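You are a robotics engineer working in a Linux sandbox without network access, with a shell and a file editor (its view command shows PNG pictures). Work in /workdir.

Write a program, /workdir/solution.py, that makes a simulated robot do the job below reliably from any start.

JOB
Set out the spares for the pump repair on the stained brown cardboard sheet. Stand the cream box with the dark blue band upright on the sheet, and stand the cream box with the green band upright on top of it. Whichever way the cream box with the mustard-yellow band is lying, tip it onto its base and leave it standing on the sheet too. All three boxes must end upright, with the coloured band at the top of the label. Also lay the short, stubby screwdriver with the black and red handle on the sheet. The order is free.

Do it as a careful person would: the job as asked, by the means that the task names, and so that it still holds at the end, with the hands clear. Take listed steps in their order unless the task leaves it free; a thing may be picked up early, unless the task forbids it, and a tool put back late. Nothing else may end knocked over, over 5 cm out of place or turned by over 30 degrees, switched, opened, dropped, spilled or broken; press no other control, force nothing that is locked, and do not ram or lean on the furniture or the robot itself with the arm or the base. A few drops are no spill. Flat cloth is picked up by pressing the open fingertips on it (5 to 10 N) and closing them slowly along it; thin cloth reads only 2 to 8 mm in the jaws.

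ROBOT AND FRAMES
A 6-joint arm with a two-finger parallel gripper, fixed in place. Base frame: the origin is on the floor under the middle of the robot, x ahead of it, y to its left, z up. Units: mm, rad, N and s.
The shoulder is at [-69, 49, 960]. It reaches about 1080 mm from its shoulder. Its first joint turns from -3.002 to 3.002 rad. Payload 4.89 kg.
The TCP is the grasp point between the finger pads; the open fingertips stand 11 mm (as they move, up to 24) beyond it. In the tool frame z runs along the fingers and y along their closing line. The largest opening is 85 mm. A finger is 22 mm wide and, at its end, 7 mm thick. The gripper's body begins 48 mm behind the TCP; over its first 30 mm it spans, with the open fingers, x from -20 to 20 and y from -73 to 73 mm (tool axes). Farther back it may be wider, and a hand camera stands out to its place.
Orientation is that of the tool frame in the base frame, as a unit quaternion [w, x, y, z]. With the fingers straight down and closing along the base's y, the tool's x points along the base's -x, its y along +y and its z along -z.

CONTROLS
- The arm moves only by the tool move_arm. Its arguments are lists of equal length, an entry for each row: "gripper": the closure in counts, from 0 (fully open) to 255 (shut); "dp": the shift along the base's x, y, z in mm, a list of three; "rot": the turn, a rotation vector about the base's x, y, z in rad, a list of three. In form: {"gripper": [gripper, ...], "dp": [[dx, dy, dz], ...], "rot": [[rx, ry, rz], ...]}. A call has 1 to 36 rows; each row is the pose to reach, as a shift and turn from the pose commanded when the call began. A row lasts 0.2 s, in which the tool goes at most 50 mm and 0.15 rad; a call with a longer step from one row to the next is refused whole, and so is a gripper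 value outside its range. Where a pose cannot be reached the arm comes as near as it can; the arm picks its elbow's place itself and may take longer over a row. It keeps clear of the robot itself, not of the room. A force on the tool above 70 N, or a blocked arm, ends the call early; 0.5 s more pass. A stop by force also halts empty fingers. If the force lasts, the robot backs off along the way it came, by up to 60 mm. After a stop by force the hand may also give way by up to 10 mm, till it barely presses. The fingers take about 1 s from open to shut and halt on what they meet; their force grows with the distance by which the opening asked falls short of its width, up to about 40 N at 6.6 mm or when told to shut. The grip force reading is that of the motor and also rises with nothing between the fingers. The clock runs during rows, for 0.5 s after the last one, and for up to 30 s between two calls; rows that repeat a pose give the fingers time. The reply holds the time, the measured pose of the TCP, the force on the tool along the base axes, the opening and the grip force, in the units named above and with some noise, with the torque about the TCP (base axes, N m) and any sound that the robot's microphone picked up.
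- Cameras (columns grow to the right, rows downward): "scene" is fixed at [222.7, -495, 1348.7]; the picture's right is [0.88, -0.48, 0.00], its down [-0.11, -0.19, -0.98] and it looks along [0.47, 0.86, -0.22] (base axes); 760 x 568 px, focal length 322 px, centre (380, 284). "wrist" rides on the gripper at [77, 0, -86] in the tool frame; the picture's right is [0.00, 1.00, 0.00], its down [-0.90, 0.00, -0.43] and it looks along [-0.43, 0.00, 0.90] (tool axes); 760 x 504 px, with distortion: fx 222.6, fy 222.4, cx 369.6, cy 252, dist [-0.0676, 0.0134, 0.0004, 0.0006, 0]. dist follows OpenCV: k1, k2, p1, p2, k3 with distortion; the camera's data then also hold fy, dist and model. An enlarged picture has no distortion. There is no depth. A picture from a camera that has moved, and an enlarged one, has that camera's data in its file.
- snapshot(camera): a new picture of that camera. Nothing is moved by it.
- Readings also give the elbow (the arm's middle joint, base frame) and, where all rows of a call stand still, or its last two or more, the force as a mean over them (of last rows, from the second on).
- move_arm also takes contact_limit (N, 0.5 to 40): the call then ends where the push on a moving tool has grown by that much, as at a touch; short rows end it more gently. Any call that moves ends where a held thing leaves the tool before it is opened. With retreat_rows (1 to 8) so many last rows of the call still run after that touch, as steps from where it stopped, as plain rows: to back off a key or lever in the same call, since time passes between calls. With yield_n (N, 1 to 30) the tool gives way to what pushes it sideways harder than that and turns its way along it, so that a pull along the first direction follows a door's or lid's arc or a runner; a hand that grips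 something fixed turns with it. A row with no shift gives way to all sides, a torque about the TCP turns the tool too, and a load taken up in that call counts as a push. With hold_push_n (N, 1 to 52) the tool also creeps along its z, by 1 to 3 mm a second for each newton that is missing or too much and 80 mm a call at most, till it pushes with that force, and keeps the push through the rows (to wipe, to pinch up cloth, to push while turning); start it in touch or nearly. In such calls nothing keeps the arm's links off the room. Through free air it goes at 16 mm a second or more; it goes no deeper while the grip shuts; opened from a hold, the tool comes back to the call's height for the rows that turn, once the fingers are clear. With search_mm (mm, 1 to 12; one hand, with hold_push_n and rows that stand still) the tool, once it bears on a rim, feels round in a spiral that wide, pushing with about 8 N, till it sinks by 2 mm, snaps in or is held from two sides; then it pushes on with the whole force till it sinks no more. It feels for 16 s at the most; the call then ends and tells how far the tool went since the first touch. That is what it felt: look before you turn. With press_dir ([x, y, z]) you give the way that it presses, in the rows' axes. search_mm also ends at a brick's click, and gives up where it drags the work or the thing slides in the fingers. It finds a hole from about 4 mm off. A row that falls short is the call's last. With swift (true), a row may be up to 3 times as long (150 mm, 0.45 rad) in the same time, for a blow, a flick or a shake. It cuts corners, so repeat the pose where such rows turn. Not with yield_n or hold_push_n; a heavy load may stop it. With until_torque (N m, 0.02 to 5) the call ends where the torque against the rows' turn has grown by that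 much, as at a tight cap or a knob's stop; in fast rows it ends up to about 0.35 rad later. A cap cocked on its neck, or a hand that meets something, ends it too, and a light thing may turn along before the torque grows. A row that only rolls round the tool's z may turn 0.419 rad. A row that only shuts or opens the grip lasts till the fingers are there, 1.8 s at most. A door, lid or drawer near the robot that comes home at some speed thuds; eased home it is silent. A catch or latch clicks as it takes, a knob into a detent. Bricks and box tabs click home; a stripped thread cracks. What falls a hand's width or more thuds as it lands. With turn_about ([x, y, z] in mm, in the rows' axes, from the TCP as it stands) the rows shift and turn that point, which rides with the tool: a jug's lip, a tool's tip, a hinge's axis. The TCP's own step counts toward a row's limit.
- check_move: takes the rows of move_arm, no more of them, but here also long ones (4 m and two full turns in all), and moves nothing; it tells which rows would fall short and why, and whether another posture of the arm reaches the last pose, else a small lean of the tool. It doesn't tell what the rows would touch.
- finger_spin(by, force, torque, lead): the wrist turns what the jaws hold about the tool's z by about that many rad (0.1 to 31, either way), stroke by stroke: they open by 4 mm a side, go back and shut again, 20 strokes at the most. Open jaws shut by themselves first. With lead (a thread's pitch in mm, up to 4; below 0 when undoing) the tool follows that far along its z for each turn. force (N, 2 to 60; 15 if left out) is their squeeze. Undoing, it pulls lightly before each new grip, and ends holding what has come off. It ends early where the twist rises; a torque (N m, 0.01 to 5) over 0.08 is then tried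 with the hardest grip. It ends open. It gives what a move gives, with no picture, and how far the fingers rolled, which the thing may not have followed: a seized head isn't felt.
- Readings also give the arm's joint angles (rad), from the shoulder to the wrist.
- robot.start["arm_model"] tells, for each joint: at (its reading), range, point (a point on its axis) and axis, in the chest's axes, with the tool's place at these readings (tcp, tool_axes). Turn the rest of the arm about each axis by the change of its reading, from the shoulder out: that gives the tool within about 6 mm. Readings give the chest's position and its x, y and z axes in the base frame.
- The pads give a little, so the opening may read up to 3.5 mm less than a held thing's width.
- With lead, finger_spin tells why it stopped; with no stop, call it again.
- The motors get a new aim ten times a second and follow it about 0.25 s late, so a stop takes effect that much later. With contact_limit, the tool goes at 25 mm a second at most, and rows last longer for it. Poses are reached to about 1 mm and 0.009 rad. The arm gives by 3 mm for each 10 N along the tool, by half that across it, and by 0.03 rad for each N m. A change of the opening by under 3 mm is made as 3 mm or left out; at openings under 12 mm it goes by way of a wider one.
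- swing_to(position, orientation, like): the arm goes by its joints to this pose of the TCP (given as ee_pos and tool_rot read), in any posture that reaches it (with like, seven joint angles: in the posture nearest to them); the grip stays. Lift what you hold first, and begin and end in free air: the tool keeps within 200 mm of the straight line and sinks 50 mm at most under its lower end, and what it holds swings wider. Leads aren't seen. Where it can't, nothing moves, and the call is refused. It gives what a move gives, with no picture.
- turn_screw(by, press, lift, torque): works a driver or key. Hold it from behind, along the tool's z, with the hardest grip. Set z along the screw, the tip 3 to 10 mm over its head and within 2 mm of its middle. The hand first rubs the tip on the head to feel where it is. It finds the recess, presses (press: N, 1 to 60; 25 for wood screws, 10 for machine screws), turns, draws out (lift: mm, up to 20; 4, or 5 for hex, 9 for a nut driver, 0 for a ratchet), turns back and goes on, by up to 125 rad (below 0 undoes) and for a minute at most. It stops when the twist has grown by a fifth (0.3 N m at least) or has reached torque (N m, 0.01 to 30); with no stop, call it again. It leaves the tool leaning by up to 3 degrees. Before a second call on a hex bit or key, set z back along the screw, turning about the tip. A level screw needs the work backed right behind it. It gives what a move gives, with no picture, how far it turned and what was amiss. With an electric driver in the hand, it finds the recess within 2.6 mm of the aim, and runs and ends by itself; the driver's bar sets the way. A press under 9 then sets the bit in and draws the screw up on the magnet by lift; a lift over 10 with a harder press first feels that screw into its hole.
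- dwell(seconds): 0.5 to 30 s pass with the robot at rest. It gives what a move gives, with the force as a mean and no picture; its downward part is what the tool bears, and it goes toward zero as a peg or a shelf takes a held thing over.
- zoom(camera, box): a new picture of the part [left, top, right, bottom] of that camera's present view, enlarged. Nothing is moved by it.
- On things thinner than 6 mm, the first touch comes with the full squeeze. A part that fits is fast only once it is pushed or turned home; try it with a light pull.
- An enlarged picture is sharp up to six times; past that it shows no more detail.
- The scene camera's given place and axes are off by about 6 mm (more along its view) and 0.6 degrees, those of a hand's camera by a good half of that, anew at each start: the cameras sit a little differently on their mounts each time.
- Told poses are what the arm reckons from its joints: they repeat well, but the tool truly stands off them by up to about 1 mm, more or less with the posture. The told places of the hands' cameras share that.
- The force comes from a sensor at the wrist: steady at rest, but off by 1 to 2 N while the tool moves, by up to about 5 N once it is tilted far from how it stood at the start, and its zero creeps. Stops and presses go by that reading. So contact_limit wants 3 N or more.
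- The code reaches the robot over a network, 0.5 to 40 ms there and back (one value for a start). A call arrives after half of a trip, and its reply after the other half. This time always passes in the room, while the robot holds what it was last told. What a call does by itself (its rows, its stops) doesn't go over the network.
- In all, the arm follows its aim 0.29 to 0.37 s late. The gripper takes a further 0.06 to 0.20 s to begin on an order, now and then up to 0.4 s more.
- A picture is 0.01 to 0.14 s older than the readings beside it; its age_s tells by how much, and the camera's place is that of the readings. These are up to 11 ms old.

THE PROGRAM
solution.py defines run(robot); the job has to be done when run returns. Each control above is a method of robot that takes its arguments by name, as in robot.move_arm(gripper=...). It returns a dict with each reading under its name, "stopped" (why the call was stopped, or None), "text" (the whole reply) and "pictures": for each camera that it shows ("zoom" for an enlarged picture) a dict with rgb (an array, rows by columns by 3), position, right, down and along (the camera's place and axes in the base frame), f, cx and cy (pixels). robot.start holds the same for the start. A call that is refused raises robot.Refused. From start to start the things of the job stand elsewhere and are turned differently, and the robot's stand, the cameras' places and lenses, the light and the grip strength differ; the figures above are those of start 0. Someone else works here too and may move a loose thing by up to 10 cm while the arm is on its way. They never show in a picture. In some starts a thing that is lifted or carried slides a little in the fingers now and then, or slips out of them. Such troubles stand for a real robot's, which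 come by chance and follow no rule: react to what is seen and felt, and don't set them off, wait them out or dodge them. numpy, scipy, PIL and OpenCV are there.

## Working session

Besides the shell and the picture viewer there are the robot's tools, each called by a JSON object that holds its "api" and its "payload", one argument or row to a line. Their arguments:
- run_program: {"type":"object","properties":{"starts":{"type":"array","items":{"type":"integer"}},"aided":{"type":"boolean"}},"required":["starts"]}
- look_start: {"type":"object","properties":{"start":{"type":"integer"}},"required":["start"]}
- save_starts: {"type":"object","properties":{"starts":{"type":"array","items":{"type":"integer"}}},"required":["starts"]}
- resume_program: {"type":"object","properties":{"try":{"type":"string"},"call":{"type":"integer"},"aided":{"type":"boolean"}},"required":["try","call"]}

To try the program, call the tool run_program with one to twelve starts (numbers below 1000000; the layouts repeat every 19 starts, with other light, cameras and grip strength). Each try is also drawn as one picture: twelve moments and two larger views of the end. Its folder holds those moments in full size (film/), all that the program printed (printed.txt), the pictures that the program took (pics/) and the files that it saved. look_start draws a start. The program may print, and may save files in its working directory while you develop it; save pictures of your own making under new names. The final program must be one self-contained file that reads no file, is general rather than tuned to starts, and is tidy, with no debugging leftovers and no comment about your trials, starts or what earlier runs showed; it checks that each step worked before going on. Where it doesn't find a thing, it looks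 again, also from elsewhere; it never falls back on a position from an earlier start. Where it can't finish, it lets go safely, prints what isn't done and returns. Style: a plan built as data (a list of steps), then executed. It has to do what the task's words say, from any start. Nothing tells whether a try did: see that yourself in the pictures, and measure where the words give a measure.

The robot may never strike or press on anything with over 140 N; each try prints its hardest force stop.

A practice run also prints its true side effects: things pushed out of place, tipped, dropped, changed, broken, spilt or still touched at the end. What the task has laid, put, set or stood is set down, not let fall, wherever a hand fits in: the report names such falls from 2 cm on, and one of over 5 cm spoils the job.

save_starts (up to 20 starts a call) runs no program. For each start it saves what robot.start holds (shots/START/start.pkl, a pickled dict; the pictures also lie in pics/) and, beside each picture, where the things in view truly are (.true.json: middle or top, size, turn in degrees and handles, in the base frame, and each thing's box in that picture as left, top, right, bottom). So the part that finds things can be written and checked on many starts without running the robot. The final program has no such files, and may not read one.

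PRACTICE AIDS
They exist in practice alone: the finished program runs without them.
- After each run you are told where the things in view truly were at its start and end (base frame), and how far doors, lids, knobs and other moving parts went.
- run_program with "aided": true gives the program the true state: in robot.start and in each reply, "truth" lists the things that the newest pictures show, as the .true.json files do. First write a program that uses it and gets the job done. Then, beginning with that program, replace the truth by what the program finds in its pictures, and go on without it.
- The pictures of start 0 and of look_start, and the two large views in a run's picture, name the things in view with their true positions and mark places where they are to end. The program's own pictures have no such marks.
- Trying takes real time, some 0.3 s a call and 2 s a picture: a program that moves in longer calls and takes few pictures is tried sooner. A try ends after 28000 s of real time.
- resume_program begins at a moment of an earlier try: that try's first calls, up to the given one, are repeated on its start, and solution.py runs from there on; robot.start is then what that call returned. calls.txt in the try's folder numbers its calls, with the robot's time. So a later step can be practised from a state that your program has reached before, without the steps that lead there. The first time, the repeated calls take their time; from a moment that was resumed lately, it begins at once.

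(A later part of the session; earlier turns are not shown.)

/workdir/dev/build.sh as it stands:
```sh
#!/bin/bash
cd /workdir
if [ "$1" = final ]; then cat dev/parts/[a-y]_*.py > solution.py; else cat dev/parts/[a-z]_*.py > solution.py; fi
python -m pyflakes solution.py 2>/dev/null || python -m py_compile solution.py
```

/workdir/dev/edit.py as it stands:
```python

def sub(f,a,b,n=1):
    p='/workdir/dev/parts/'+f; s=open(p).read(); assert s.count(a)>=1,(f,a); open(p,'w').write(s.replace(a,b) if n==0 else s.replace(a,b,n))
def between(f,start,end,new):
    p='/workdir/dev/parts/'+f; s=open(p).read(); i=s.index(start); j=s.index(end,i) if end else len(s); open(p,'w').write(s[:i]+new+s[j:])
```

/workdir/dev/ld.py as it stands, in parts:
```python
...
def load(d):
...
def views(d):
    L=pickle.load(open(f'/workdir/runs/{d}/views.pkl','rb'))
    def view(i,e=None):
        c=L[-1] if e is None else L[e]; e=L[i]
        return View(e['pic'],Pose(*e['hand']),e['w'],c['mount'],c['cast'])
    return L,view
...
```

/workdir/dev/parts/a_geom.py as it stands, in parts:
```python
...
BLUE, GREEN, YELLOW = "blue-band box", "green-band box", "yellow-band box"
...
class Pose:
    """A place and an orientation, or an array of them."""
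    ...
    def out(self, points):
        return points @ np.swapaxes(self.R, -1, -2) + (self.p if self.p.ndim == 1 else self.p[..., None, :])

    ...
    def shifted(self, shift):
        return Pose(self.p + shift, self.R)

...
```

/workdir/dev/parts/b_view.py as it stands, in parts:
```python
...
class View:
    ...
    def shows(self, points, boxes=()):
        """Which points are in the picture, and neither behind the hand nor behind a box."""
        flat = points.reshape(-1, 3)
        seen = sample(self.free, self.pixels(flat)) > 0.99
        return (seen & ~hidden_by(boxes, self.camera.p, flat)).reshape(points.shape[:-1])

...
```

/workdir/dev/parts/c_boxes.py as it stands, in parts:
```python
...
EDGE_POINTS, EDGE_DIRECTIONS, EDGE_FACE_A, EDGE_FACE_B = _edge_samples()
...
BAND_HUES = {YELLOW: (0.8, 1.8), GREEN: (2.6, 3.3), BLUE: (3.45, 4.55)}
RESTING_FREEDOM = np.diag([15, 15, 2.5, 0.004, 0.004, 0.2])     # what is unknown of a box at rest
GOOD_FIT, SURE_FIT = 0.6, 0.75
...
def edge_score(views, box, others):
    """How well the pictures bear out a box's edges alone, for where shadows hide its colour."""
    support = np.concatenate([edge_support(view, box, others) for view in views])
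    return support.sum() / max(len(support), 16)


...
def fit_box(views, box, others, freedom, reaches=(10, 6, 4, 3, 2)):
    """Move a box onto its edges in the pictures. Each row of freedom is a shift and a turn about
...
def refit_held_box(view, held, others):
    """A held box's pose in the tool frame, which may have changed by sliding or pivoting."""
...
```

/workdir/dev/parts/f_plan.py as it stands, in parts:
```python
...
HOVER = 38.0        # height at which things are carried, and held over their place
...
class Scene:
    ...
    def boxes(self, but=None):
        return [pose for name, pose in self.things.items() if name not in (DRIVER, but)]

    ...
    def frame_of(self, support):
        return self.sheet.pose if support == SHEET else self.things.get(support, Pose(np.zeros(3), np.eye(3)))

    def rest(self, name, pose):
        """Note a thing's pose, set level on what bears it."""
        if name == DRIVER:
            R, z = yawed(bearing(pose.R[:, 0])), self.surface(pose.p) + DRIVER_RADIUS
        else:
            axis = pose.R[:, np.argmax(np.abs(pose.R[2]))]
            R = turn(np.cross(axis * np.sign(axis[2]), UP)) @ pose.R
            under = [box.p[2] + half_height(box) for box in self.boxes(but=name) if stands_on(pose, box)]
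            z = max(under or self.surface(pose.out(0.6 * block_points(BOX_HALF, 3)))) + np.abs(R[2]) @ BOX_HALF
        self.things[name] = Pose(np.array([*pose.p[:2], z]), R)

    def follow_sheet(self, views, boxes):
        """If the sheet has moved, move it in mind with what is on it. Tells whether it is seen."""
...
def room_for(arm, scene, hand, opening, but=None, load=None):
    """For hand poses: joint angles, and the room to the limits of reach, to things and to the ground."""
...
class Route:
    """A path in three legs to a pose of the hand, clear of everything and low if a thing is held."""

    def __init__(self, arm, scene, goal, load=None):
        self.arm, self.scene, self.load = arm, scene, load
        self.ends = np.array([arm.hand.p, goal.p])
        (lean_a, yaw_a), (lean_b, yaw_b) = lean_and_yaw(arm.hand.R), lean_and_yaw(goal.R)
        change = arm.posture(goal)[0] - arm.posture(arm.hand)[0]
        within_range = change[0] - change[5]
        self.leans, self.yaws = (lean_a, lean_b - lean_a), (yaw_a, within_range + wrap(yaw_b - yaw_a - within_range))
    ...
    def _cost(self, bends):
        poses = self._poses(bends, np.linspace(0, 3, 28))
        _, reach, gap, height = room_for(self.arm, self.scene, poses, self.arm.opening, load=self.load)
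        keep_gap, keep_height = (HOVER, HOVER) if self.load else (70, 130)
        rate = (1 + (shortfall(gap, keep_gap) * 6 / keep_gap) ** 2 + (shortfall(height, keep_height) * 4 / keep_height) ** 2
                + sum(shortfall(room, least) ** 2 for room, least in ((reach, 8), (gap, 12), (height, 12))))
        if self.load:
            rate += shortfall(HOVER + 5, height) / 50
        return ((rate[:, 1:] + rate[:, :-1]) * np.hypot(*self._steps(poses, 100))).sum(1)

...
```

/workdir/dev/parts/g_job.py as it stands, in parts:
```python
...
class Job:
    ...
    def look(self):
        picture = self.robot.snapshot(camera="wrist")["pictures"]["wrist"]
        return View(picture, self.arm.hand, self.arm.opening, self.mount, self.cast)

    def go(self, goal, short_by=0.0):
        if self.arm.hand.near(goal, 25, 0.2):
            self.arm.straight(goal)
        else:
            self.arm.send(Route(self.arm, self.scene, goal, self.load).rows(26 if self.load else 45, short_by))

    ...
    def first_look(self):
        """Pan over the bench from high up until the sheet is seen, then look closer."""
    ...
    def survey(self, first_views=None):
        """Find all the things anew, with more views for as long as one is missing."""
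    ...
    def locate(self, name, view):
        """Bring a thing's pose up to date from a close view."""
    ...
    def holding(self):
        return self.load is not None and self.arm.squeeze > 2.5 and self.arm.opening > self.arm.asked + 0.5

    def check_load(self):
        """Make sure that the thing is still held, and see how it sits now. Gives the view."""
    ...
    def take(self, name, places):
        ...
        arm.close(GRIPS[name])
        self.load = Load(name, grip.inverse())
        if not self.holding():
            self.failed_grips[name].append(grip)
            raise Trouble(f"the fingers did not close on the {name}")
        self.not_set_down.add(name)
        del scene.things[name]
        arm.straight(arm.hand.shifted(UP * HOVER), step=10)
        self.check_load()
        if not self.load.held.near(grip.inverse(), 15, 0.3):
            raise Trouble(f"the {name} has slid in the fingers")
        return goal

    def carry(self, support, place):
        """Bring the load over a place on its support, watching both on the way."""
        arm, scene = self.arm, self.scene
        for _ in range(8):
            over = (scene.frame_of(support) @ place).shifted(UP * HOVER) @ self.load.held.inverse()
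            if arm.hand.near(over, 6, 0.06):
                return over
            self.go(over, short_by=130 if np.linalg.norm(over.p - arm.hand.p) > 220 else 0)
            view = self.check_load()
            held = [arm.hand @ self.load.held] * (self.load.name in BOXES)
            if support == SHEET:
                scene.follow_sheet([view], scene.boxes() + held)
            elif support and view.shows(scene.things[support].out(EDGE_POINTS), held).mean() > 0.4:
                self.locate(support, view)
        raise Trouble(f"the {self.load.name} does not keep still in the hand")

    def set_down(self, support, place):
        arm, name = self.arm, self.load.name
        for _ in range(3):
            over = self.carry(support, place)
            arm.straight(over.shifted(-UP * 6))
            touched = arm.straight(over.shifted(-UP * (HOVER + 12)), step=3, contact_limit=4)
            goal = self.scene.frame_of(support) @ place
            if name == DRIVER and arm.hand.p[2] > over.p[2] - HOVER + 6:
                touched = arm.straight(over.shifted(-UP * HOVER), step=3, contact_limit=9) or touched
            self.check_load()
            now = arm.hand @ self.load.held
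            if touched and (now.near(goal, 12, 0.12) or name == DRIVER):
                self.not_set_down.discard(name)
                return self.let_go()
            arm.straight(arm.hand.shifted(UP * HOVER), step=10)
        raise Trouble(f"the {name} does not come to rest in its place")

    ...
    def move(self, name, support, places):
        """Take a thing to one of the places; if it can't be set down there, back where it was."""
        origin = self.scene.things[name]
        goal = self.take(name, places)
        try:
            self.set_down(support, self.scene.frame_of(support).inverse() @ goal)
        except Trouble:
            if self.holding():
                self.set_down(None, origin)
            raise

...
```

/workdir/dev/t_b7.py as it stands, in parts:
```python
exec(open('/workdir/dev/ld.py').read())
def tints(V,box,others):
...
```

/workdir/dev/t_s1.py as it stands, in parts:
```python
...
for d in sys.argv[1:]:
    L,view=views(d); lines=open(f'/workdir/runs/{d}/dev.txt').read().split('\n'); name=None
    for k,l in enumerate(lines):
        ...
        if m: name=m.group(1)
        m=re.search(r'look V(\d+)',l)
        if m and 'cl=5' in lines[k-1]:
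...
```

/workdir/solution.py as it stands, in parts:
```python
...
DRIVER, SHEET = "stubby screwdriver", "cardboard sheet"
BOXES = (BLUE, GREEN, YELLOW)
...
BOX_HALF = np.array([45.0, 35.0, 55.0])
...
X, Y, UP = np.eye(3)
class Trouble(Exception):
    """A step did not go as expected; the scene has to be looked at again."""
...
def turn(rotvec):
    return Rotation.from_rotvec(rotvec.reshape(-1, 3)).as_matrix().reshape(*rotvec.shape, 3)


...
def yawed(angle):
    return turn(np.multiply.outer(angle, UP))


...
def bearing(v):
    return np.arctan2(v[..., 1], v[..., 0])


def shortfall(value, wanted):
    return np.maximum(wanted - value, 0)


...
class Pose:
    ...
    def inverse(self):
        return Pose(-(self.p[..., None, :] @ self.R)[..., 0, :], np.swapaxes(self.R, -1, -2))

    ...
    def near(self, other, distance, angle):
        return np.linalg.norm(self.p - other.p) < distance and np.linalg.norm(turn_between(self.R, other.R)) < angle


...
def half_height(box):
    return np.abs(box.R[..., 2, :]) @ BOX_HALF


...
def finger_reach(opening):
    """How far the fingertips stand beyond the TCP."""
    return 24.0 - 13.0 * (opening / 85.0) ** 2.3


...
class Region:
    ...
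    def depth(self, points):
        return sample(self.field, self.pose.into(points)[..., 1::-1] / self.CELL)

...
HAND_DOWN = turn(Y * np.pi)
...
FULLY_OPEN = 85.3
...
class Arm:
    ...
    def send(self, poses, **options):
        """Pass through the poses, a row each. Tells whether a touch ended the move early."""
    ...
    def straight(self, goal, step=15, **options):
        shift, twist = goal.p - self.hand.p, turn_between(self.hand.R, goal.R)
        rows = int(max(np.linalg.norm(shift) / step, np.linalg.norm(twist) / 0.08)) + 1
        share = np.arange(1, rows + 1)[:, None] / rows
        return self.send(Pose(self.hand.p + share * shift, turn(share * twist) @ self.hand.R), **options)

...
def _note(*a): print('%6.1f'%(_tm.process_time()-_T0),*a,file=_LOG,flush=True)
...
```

View /tmp/m.png

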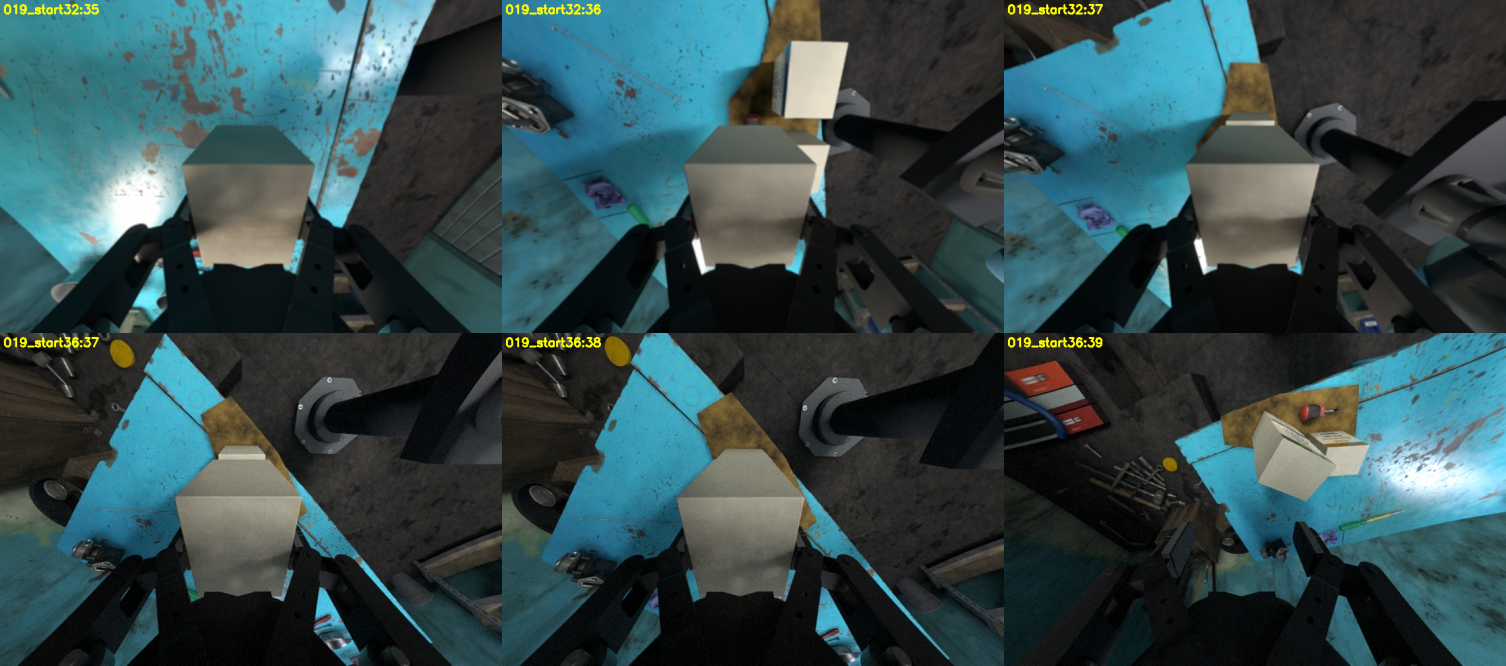

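```bash
cd /workdir; cat > dev/t_s2.py <<'E'
exec(open('/workdir/dev/ld.py').read())
import re,os
for d in sorted(os.listdir('runs')):
    if d[:3] not in sys.argv[1:] or not os.path.exists(f'runs/{d}/views.pkl'): continue
    L,view=views(d); lines=open(f'/workdir/runs/{d}/dev.txt').read().split('\n')
    for k,l in enumerate(lines):
        m=re.search(r'look V(\d+)',l)
        if m and 'cl=4' in lines[k-1] and (L[int(m.group(1))]['load'] or [0])[0]==GREEN:
            i=int(m.group(1)); v=view(i); th={n:Pose(*p) for n,p in L[i]['things'].items()}
            held=v.hand@refit_held_box(v,Pose(*L[i]['load'][1:]),[th[BLUE],th[YELLOW]])
            was=th[BLUE]; o=[th[YELLOW],held]; out=[]
            for sh in ([0,0,0],[40,0,0],[-40,0,0],[0,40,0]):
                w=was.shifted(was.R@sh); now=fit_box([v],w,o,RESTING_FREEDOM)
                out+=['| %.2f %.0f %.2f'%(v.shows(w.out(EDGE_POINTS),[held]).mean(),np.linalg.norm(now.p-w.p),edge_score([v],now,o))]
            print(d,*out)
E
sed -i 's/np.diag(\[15, 15, 2.5, 0.004, 0.004, 0.2\])/np.diag([15, 15, 2.5, 0.02, 0.02, 0.2])/' dev/parts/c_boxes.py; python dev/t_s2.py 018 019; python dev/t_b7.py | grep -v top | cut -c1-60
```

```text
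018_start0 | 0.34 0 0.86 | 0.51 1 0.57 | 0.00 0 0.00 | 0.40 1 0.37
018_start11 | 0.38 1 0.99 | 0.54 1 0.45 | 0.00 0 0.00 | 0.42 1 0.47
018_start12 | 0.31 1 0.76 | 0.51 1 0.43 | 0.00 0 0.00 | 0.42 1 0.33
018_start16 | 0.28 1 1.00 | 0.51 2 0.39 | 0.00 0 0.00 | 0.38 1 0.36
018_start17 | 0.28 1 1.00 | 0.51 1 0.42 | 0.00 0 0.00 | 0.40 2 0.51
018_start18 | 0.28 0 1.00 | 0.51 2 0.47 | 0.00 0 0.00 | 0.39 0 0.15
018_start20 | 0.28 1 0.96 | 0.51 3 0.43 | 0.00 0 0.00 | 0.37 2 0.65
018_start21 | 0.29 1 1.00 | 0.51 0 0.47 | 0.00 0 0.00 | 0.39 2 0.62
018_start22 | 0.28 1 0.72 | 0.51 2 0.48 | 0.00 0 0.00 | 0.38 3 0.30
018_start23 | 0.38 0 0.84 | 0.51 2 0.34 | 0.00 0 0.00 | 0.42 1 0.20
018_start24 | 0.28 0 1.00 | 0.51 3 0.54 | 0.00 0 0.00 | 0.39 0 0.22
018_start25 | 0.29 0 1.00 | 0.51 3 0.59 | 0.00 0 0.00 | 0.40 1 0.19
019_start27 | 0.38 0 0.90 | 0.00 0 0.00 | 0.51 2 0.55 | 0.42 2 0.48
019_start28 | 0.26 1 1.00 | 0.51 3 0.51 | 0.00 0 0.00 | 0.36 1 0.43
019_start29 | 0.29 1 0.97 | 0.51 2 0.50 | 0.00 0 0.00 | 0.41 4 0.63
019_start30 | 0.38 1 0.99 | 0.51 1 0.40 | 0.00 0 0.00 | 0.44 5 0.60
019_start31 | 0.29 1 0.80 | 0.51 2 0.44 | 0.00 0 0.00 | 0.39 2 0.33
019_start32 | 0.28 1 0.73 | 0.51 2 0.37 | 0.00 0 0.00 | 0.38 1 0.28
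019_start33 | 0.28 1 1.00 | 0.51 3 0.45 | 0.00 0 0.00 | 0.37 2 0.09
019_start34 | 0.28 0 1.00 | 0.51 3 0.40 | 0.00 0 0.00 | 0.38 1 0.23
019_start35 | 0.29 0 1.00 | 0.51 3 0.58 | 0.00 0 0.00 | 0.39 1 0.34
019_start36 | 0.36 1 0.80 | 0.51 1 0.54 | 0.00 0 0.00 | 0.42 3 0.24
019_start37 | 0.29 1 0.84 | 0.51 2 0.53 | 0.00 0 0.00 | 0.39 1 0.19
009_start3
   blue [-0.4  1.  -0.8] 0.90 0.90 [(0, 0, 5.9, [-0.28, -0.2
   gree [-0.1  0.8 -1.2] 0.75 0.90 [(0, 0, 3.9, [-0.28, 0.0]
   yell [ 0.1  0.1 -0.2] 0.95 0.95 [(0, 0, 7.6, [-0.02, 0.14
   support 0.8912854645137094 [-0.1480036   1.33189418 -1.62
010_start8
   blue [-0.1  0.8  0.2] 0.00 1.00 []
   gree [-0.9  0.9  0.2] 0.00 0.06 []
   yell [-1.2  0.8  0.8] 0.94 0.94 [(0, 1, 17.9, [0.14, 0.36
   support 0.6606046080039543 [19.86625796 -8.85619542  0.13
009_start1
   blue [-0.5 -0.9  1.6] 0.99 0.99 [(0, 4, 11.7, [-0.5, -0.1
   gree [-0.1 -0.3  2.5] 0.51 0.88 [(0, 3, 17.2, [-0.63, -0.
   yell [-0.4 -1.1  2.3] 0.96 0.96 [(0, 3, 9.4, [0.06, 0.14]
   support 0.9004158938446546 [-0.64780415  0.58539958  1.21
010_start5
   blue [ 0.4 -0.2  0.1] 0.89 0.89 [(0, 2, 17.1, [-0.31, -0.
   gree [ 1.2  1.3 -0.1] 0.90 0.93 [(0, 2, 11.1, [-0.77, 0.0
   yell [1.2 0.3 0.2] 0.93 0.93 [(0, 1, 13.8, [0.16, 0.34]),
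   support 0.9249284495147181 [ 1.19649611  0.99198084 -0.37
010_start6
   blue [ 0.  -1.  -2.7] 0.93 0.93 [(0, 1, 16.7, [-0.3, -0.1
   gree [ 0.1 -2.  -2.2] 0.78 0.92 [(0, 0, 13.7, [-0.49, -0.
   yell [ 0.1 -0.8 -1.8] 0.96 0.96 [(0, 0, 9.1, [0.06, 0.13]
   support 0.9196189527998239 [ 0.16731692 -1.87325654 -2.83
```

```bash
cd /workdir; python - <<'E'
exec(open('/workdir/dev/edit.py').read())
between('g_job.py','    def carry(self','        raise Trouble(f"the {self.load.name} does not keep still in the hand")','''    def watch(self, support):
        """Check on the load, and on what it is to be set down on."""
        scene, view = self.scene, self.check_load()
        held = [self.arm.hand @ self.load.held] * (self.load.name in BOXES)
        if support == SHEET:
            scene.follow_sheet([view], scene.boxes() + held)
        elif support and view.shows(scene.things[support].out(EDGE_POINTS), held).mean() > 0.2:
            self.locate(support, view)

    def carry(self, support, place):
        """Bring the load over a place on its support, watching both on the way."""
        arm = self.arm
        for _ in range(8):
            over = (self.scene.frame_of(support) @ place).shifted(UP * HOVER) @ self.load.held.inverse()
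            if arm.hand.near(over, 6, 0.06):
                return over
            self.go(over, short_by=130 if np.linalg.norm(over.p - arm.hand.p) > 220 else 0)
            self.watch(support)
''')
sub('g_job.py','''            goal = self.scene.frame_of(support) @ place
            if name == DRIVER''','''            if name == DRIVER''')
sub('g_job.py','''            self.check_load()
            now = arm.hand @ self.load.held
''','''            self.watch(support)
            now, goal = arm.hand @ self.load.held, self.scene.frame_of(support) @ place
''')
sub('g_job.py','''            if self.holding():
                self.set_down(None, origin)''','''            if self.holding():
                self.arm.straight(self.arm.hand.shifted(UP * 20), step=10)
                self.set_down(None, origin)''')
sub('f_plan.py','''            rate += shortfall(HOVER + 5, height) / 50
''','''            over_bench = self.scene.top.depth((poses @ self.load.held).p)
            rate += np.maximum(height - HOVER - 5, 0) / 50 + (shortfall(over_bench, 80) / 25) ** 2
''')
sub('f_plan.py','clear of everything and low if a thing is held."""','clear of everything. A held thing is kept low and\n    over the bench."""')
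E
cat > dev/exp_tip.py <<'E'

def tip_path(box, k, side, h, lean=0.6, opening=60, until=1.05, flip=0):
    ahead = box.R[:, k] * side; H = half_height(box); axis = np.cross(UP, ahead)
    pivot = box.p + ahead * BOX_HALF[k] - UP * H
    R = yawed(bearing(ahead)) @ turn(-Y * lean) @ HAND_DOWN @ yawed(np.array(np.pi * flip))
    tip = R[:, 2] * finger_reach(opening) + 11 * R[:, 0] * np.sign(R[:, 0] @ ahead)
    pts = pivot + turn(np.outer(np.linspace(0, until, 24), axis)) @ (UP * h - ahead * 2 * BOX_HALF[k])
    return Pose(pts - tip, np.tile(R, (24, 1, 1))), ahead

def push(job, name, k, h, until, extra=0):
    arm, scene = job.arm, job.scene; box = scene.things[name]; best = None
    for side in (-1, 1):
        for flip in (0, 1):
            for lean in (0.3, 0.6):
                P, ahead = tip_path(box, k, side, h, lean, until=until, flip=flip)
                _, reach, gap, height = room_for(arm, scene, P, 60, but=name)
                c = min(reach.min(), gap.min(), 30) + 20 * (ahead @ [1, 1, 0] > 0) + lean
                if best is None or c > best[0]: best = c, P, ahead, (side, flip, lean, reach.min(), gap.min())
    _, P, ahead, info = best; _note('PUSH', info)
    arm.asked = 60
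    job.go(P[0].shifted(-ahead * 25 + UP * 60)); job.look()
    arm.straight(P[0].shifted(-ahead * 12)); arm.straight(P[0].shifted(ahead * extra), step=3, contact_limit=5)
    for a in range(0, 24, 6):
        arm.send(P[a:a + 6].shifted(ahead * extra)); job.look()
    arm.straight(arm.hand.shifted(UP * 70 - ahead * 20)); arm.asked = FULLY_OPEN

def work(job):
    job.survey(job.first_look())
    push(job, YELLOW, 1, 78, 0.8); job.survey()
    push(job, YELLOW, 0, 55, 1.05); job.survey()
Job.work = work
E
dev/build.sh; cat dev/exp_tip.py >> solution.py
```

```text
(no output)
```

{"api": "run_program", "payload": {
  "starts": [0],
  "aided": true
}}

```text
start 0: the program ran to its end; ended at 103 s after 54 calls; force stops 0; side effects: none; picture: runs/020_start0/film.png
truly, at the start (base frame, mm): gasket set box middle [414.0, 717.0, 925.0], turned -45.0 degrees; oily cardboard sheet middle [681.0, 318.0, 764.0], turned -45.0 degrees; fuel filter box middle [403.0, 728.0, 815.0], turned -45.0 degrees; pump diaphragm box middle [485.0, 646.0, 805.0], turned -47.0 degrees; stubby screwdriver middle [766.0, 681.0, 776.0], turned 100.0 degrees
truly, at the end (base frame, mm): gasket set box middle [427.0, 746.0, 925.0], turned -16.0 degrees; oily cardboard sheet middle [681.0, 318.0, 764.0], turned -45.0 degrees; fuel filter box middle [403.0, 728.0, 815.0], turned -45.0 degrees; pump diaphragm box middle [538.0, 641.0, 805.0], turned -49.0 degrees; stubby screwdriver middle [766.0, 681.0, 776.0], turned 100.0 degrees; green screwdriver middle [788.0, 811.0, 769.0], turned -45.0 degrees; purple rag middle [968.0, 728.0, 768.0], its own corners [[1033.0, 729.0, 760.0], [961.0, 766.0, 760.0], [913.0, 717.0, 763.0], [981.0, 667.0, 760.0]],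 43% lying open; oily pump rocker arm middle [1066.0, 534.0, 831.0], turned to -0.0 degrees (shut 0.0, open 13.0); oily pump priming lever middle [1070.0, 560.0, 784.0], turned to -0.0 degrees (shut 0.0, open 16.0); steel cleaning wire middle [968.0, 381.0, 761.0], turned -2.0 degrees; fuel lift pump middle [1098.0, 513.0, 799.0], turned -124.0 degrees
truly, parts that move: oily pump rocker arm turns from 0 (shut) to 13 (open) degrees: -0 at the start, -0 to -0 on the way, -0 at the end; oily pump priming lever turns from 0 (shut) to 16 (open) degrees: -0 at the start, -0 to -0 on the way, -0 at the end
Not done: the stubby screwdriver is not set out on the cardboard sheet.
Not done: the blue-band box is not set out on the cardboard sheet.
Not done: the yellow-band box is not set out on the cardboard sheet.
Not done: the green-band box is not set out on the blue-band box.
```

```bash
cd /workdir; ls; ls dev dev/parts runs | head -100; wc -l dev/parts/*; cat dev/build.sh; cat dev/exp_tip.py
```

```text
__pycache__
dev
pics
runs
shots
solution.py
start0
dev:
an1.py
base.py
build.sh
chk.py
crop_drv.py
crop_drv2.py
edit.py
exp_tip.py
ikchk.py
ld.py
lg.py
mont.py
parts
show.py
stats.py
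sv.py
t_b6.py
t_b7.py
t_b8.py
t_band.py
t_box.py
t_cal.py
t_cal2.py
t_d5.py
t_d6.py
t_d7.py
t_drv.py
t_drv3.py
t_find.py
t_loc.py
t_mem.py
t_plan.py
t_s1.py
t_s2.py
t_v.py

dev/parts:
a_geom.py
b_view.py
c_boxes.py
d_flat.py
e_arm.py
f_plan.py
g_job.py
z_dev.py

runs:
002_start0
003_start0
004_start0
005_start1
005_start10
005_start11
005_start12
005_start2
005_start3
005_start4
005_start5
005_start6
005_start7
005_start8
005_start9
006_start0
006_start1
007_start1
008_start1
009_start1
009_start2
009_start3
010_start2
010_start4
010_start5
010_start6
010_start7
010_start8
011_start6
012_start7
013_start6
014_start6
015_start6
016_start7
017_start10
017_start13
017_start14
017_start15
017_start6
017_start9
018_start0
018_start11
018_start12
018_start16
018_start17
018_start18
018_start20
018_start21
018_start22
018_start23
018_start24
018_start25
  160 dev/parts/a_geom.py
  144 dev/parts/b_view.py
  269 dev/parts/c_boxes.py
  180 dev/parts/d_flat.py
  102 dev/parts/e_arm.py
  311 dev/parts/f_plan.py
  329 dev/parts/g_job.py
   70 dev/parts/z_dev.py
 1565 total
#!/bin/bash
cd /workdir
if [ "$1" = final ]; then cat dev/parts/[a-y]_*.py > solution.py; else cat dev/parts/[a-z]_*.py > solution.py; fi
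python -m pyflakes solution.py 2>/dev/null || python -m py_compile solution.py

def tip_path(box, k, side, h, lean=0.6, opening=60, until=1.05, flip=0):
    ahead = box.R[:, k] * side; H = half_height(box); axis = np.cross(UP, ahead)
    pivot = box.p + ahead * BOX_HALF[k] - UP * H
    R = yawed(bearing(ahead)) @ turn(-Y * lean) @ HAND_DOWN @ yawed(np.array(np.pi * flip))
    tip = R[:, 2] * finger_reach(opening) + 11 * R[:, 0] * np.sign(R[:, 0] @ ahead)
    pts = pivot + turn(np.outer(np.linspace(0, until, 24), axis)) @ (UP * h - ahead * 2 * BOX_HALF[k])
    return Pose(pts - tip, np.tile(R, (24, 1, 1))), ahead

def push(job, name, k, h, until, extra=0):
    arm, scene = job.arm, job.scene; box = scene.things[name]; best = None
    for side in (-1, 1):
        for flip in (0, 1):
            for lean in (0.3, 0.6):
                P, ahead = tip_path(box, k, side, h, lean, until=until, flip=flip)
                _, reach, gap, height = room_for(arm, scene, P, 60, but=name)
                c = min(reach.min(), gap.min(), 30) + 20 * (ahead @ [1, 1, 0] > 0) + lean
                if best is None or c > best[0]: best = c, P, ahead, (side, flip, lean, reach.min(), gap.min())
    _, P, ahead, info = best; _note('PUSH', info)
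    arm.asked = 60
    job.go(P[0].shifted(-ahead * 25 + UP * 60)); job.look()
    arm.straight(P[0].shifted(-ahead * 12)); arm.straight(P[0].shifted(ahead * extra), step=3, contact_limit=5)
    for a in range(0, 24, 6):
        arm.send(P[a:a + 6].shifted(ahead * extra)); job.look()
    arm.straight(arm.hand.shifted(UP * 70 - ahead * 20)); arm.asked = FULLY_OPEN

def work(job):
    job.survey(job.first_look())
    push(job, YELLOW, 1, 78, 0.8); job.survey()
    push(job, YELLOW, 0, 55, 1.05); job.survey()
Job.work = work
```

```bash
cd /workdir; ls runs/020*; ls runs/020_start0/film; grep -n "PUSH" runs/020_start0/dev.txt | head -40; tail -30 runs/020_start0/printed.txt
```

```text
calls.txt
dev.txt
film
film.png
pics
printed.txt
solution.py
views.pkl
00_0s.png
01_6s.png
02_20s.png
03_31s.png
04_41s.png
05_47s.png
06_65s.png
07_71s.png
08_82s.png
09_90s.png
10_103s.png
11_103s.png
28:  16.0 PUSH (1, 0, 0.6, np.float64(150.44642239957034), np.float64(-5.868866579324159))
61:  21.8 PUSH (1, 0, 0.6, np.float64(33.60055502282512), np.float64(72.86421119160259))
Not done: the stubby screwdriver is not set out on the cardboard sheet.
Not done: the blue-band box is not set out on the cardboard sheet.
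Not done: the yellow-band box is not set out on the cardboard sheet.
Not done: the green-band box is not set out on the blue-band box.
```

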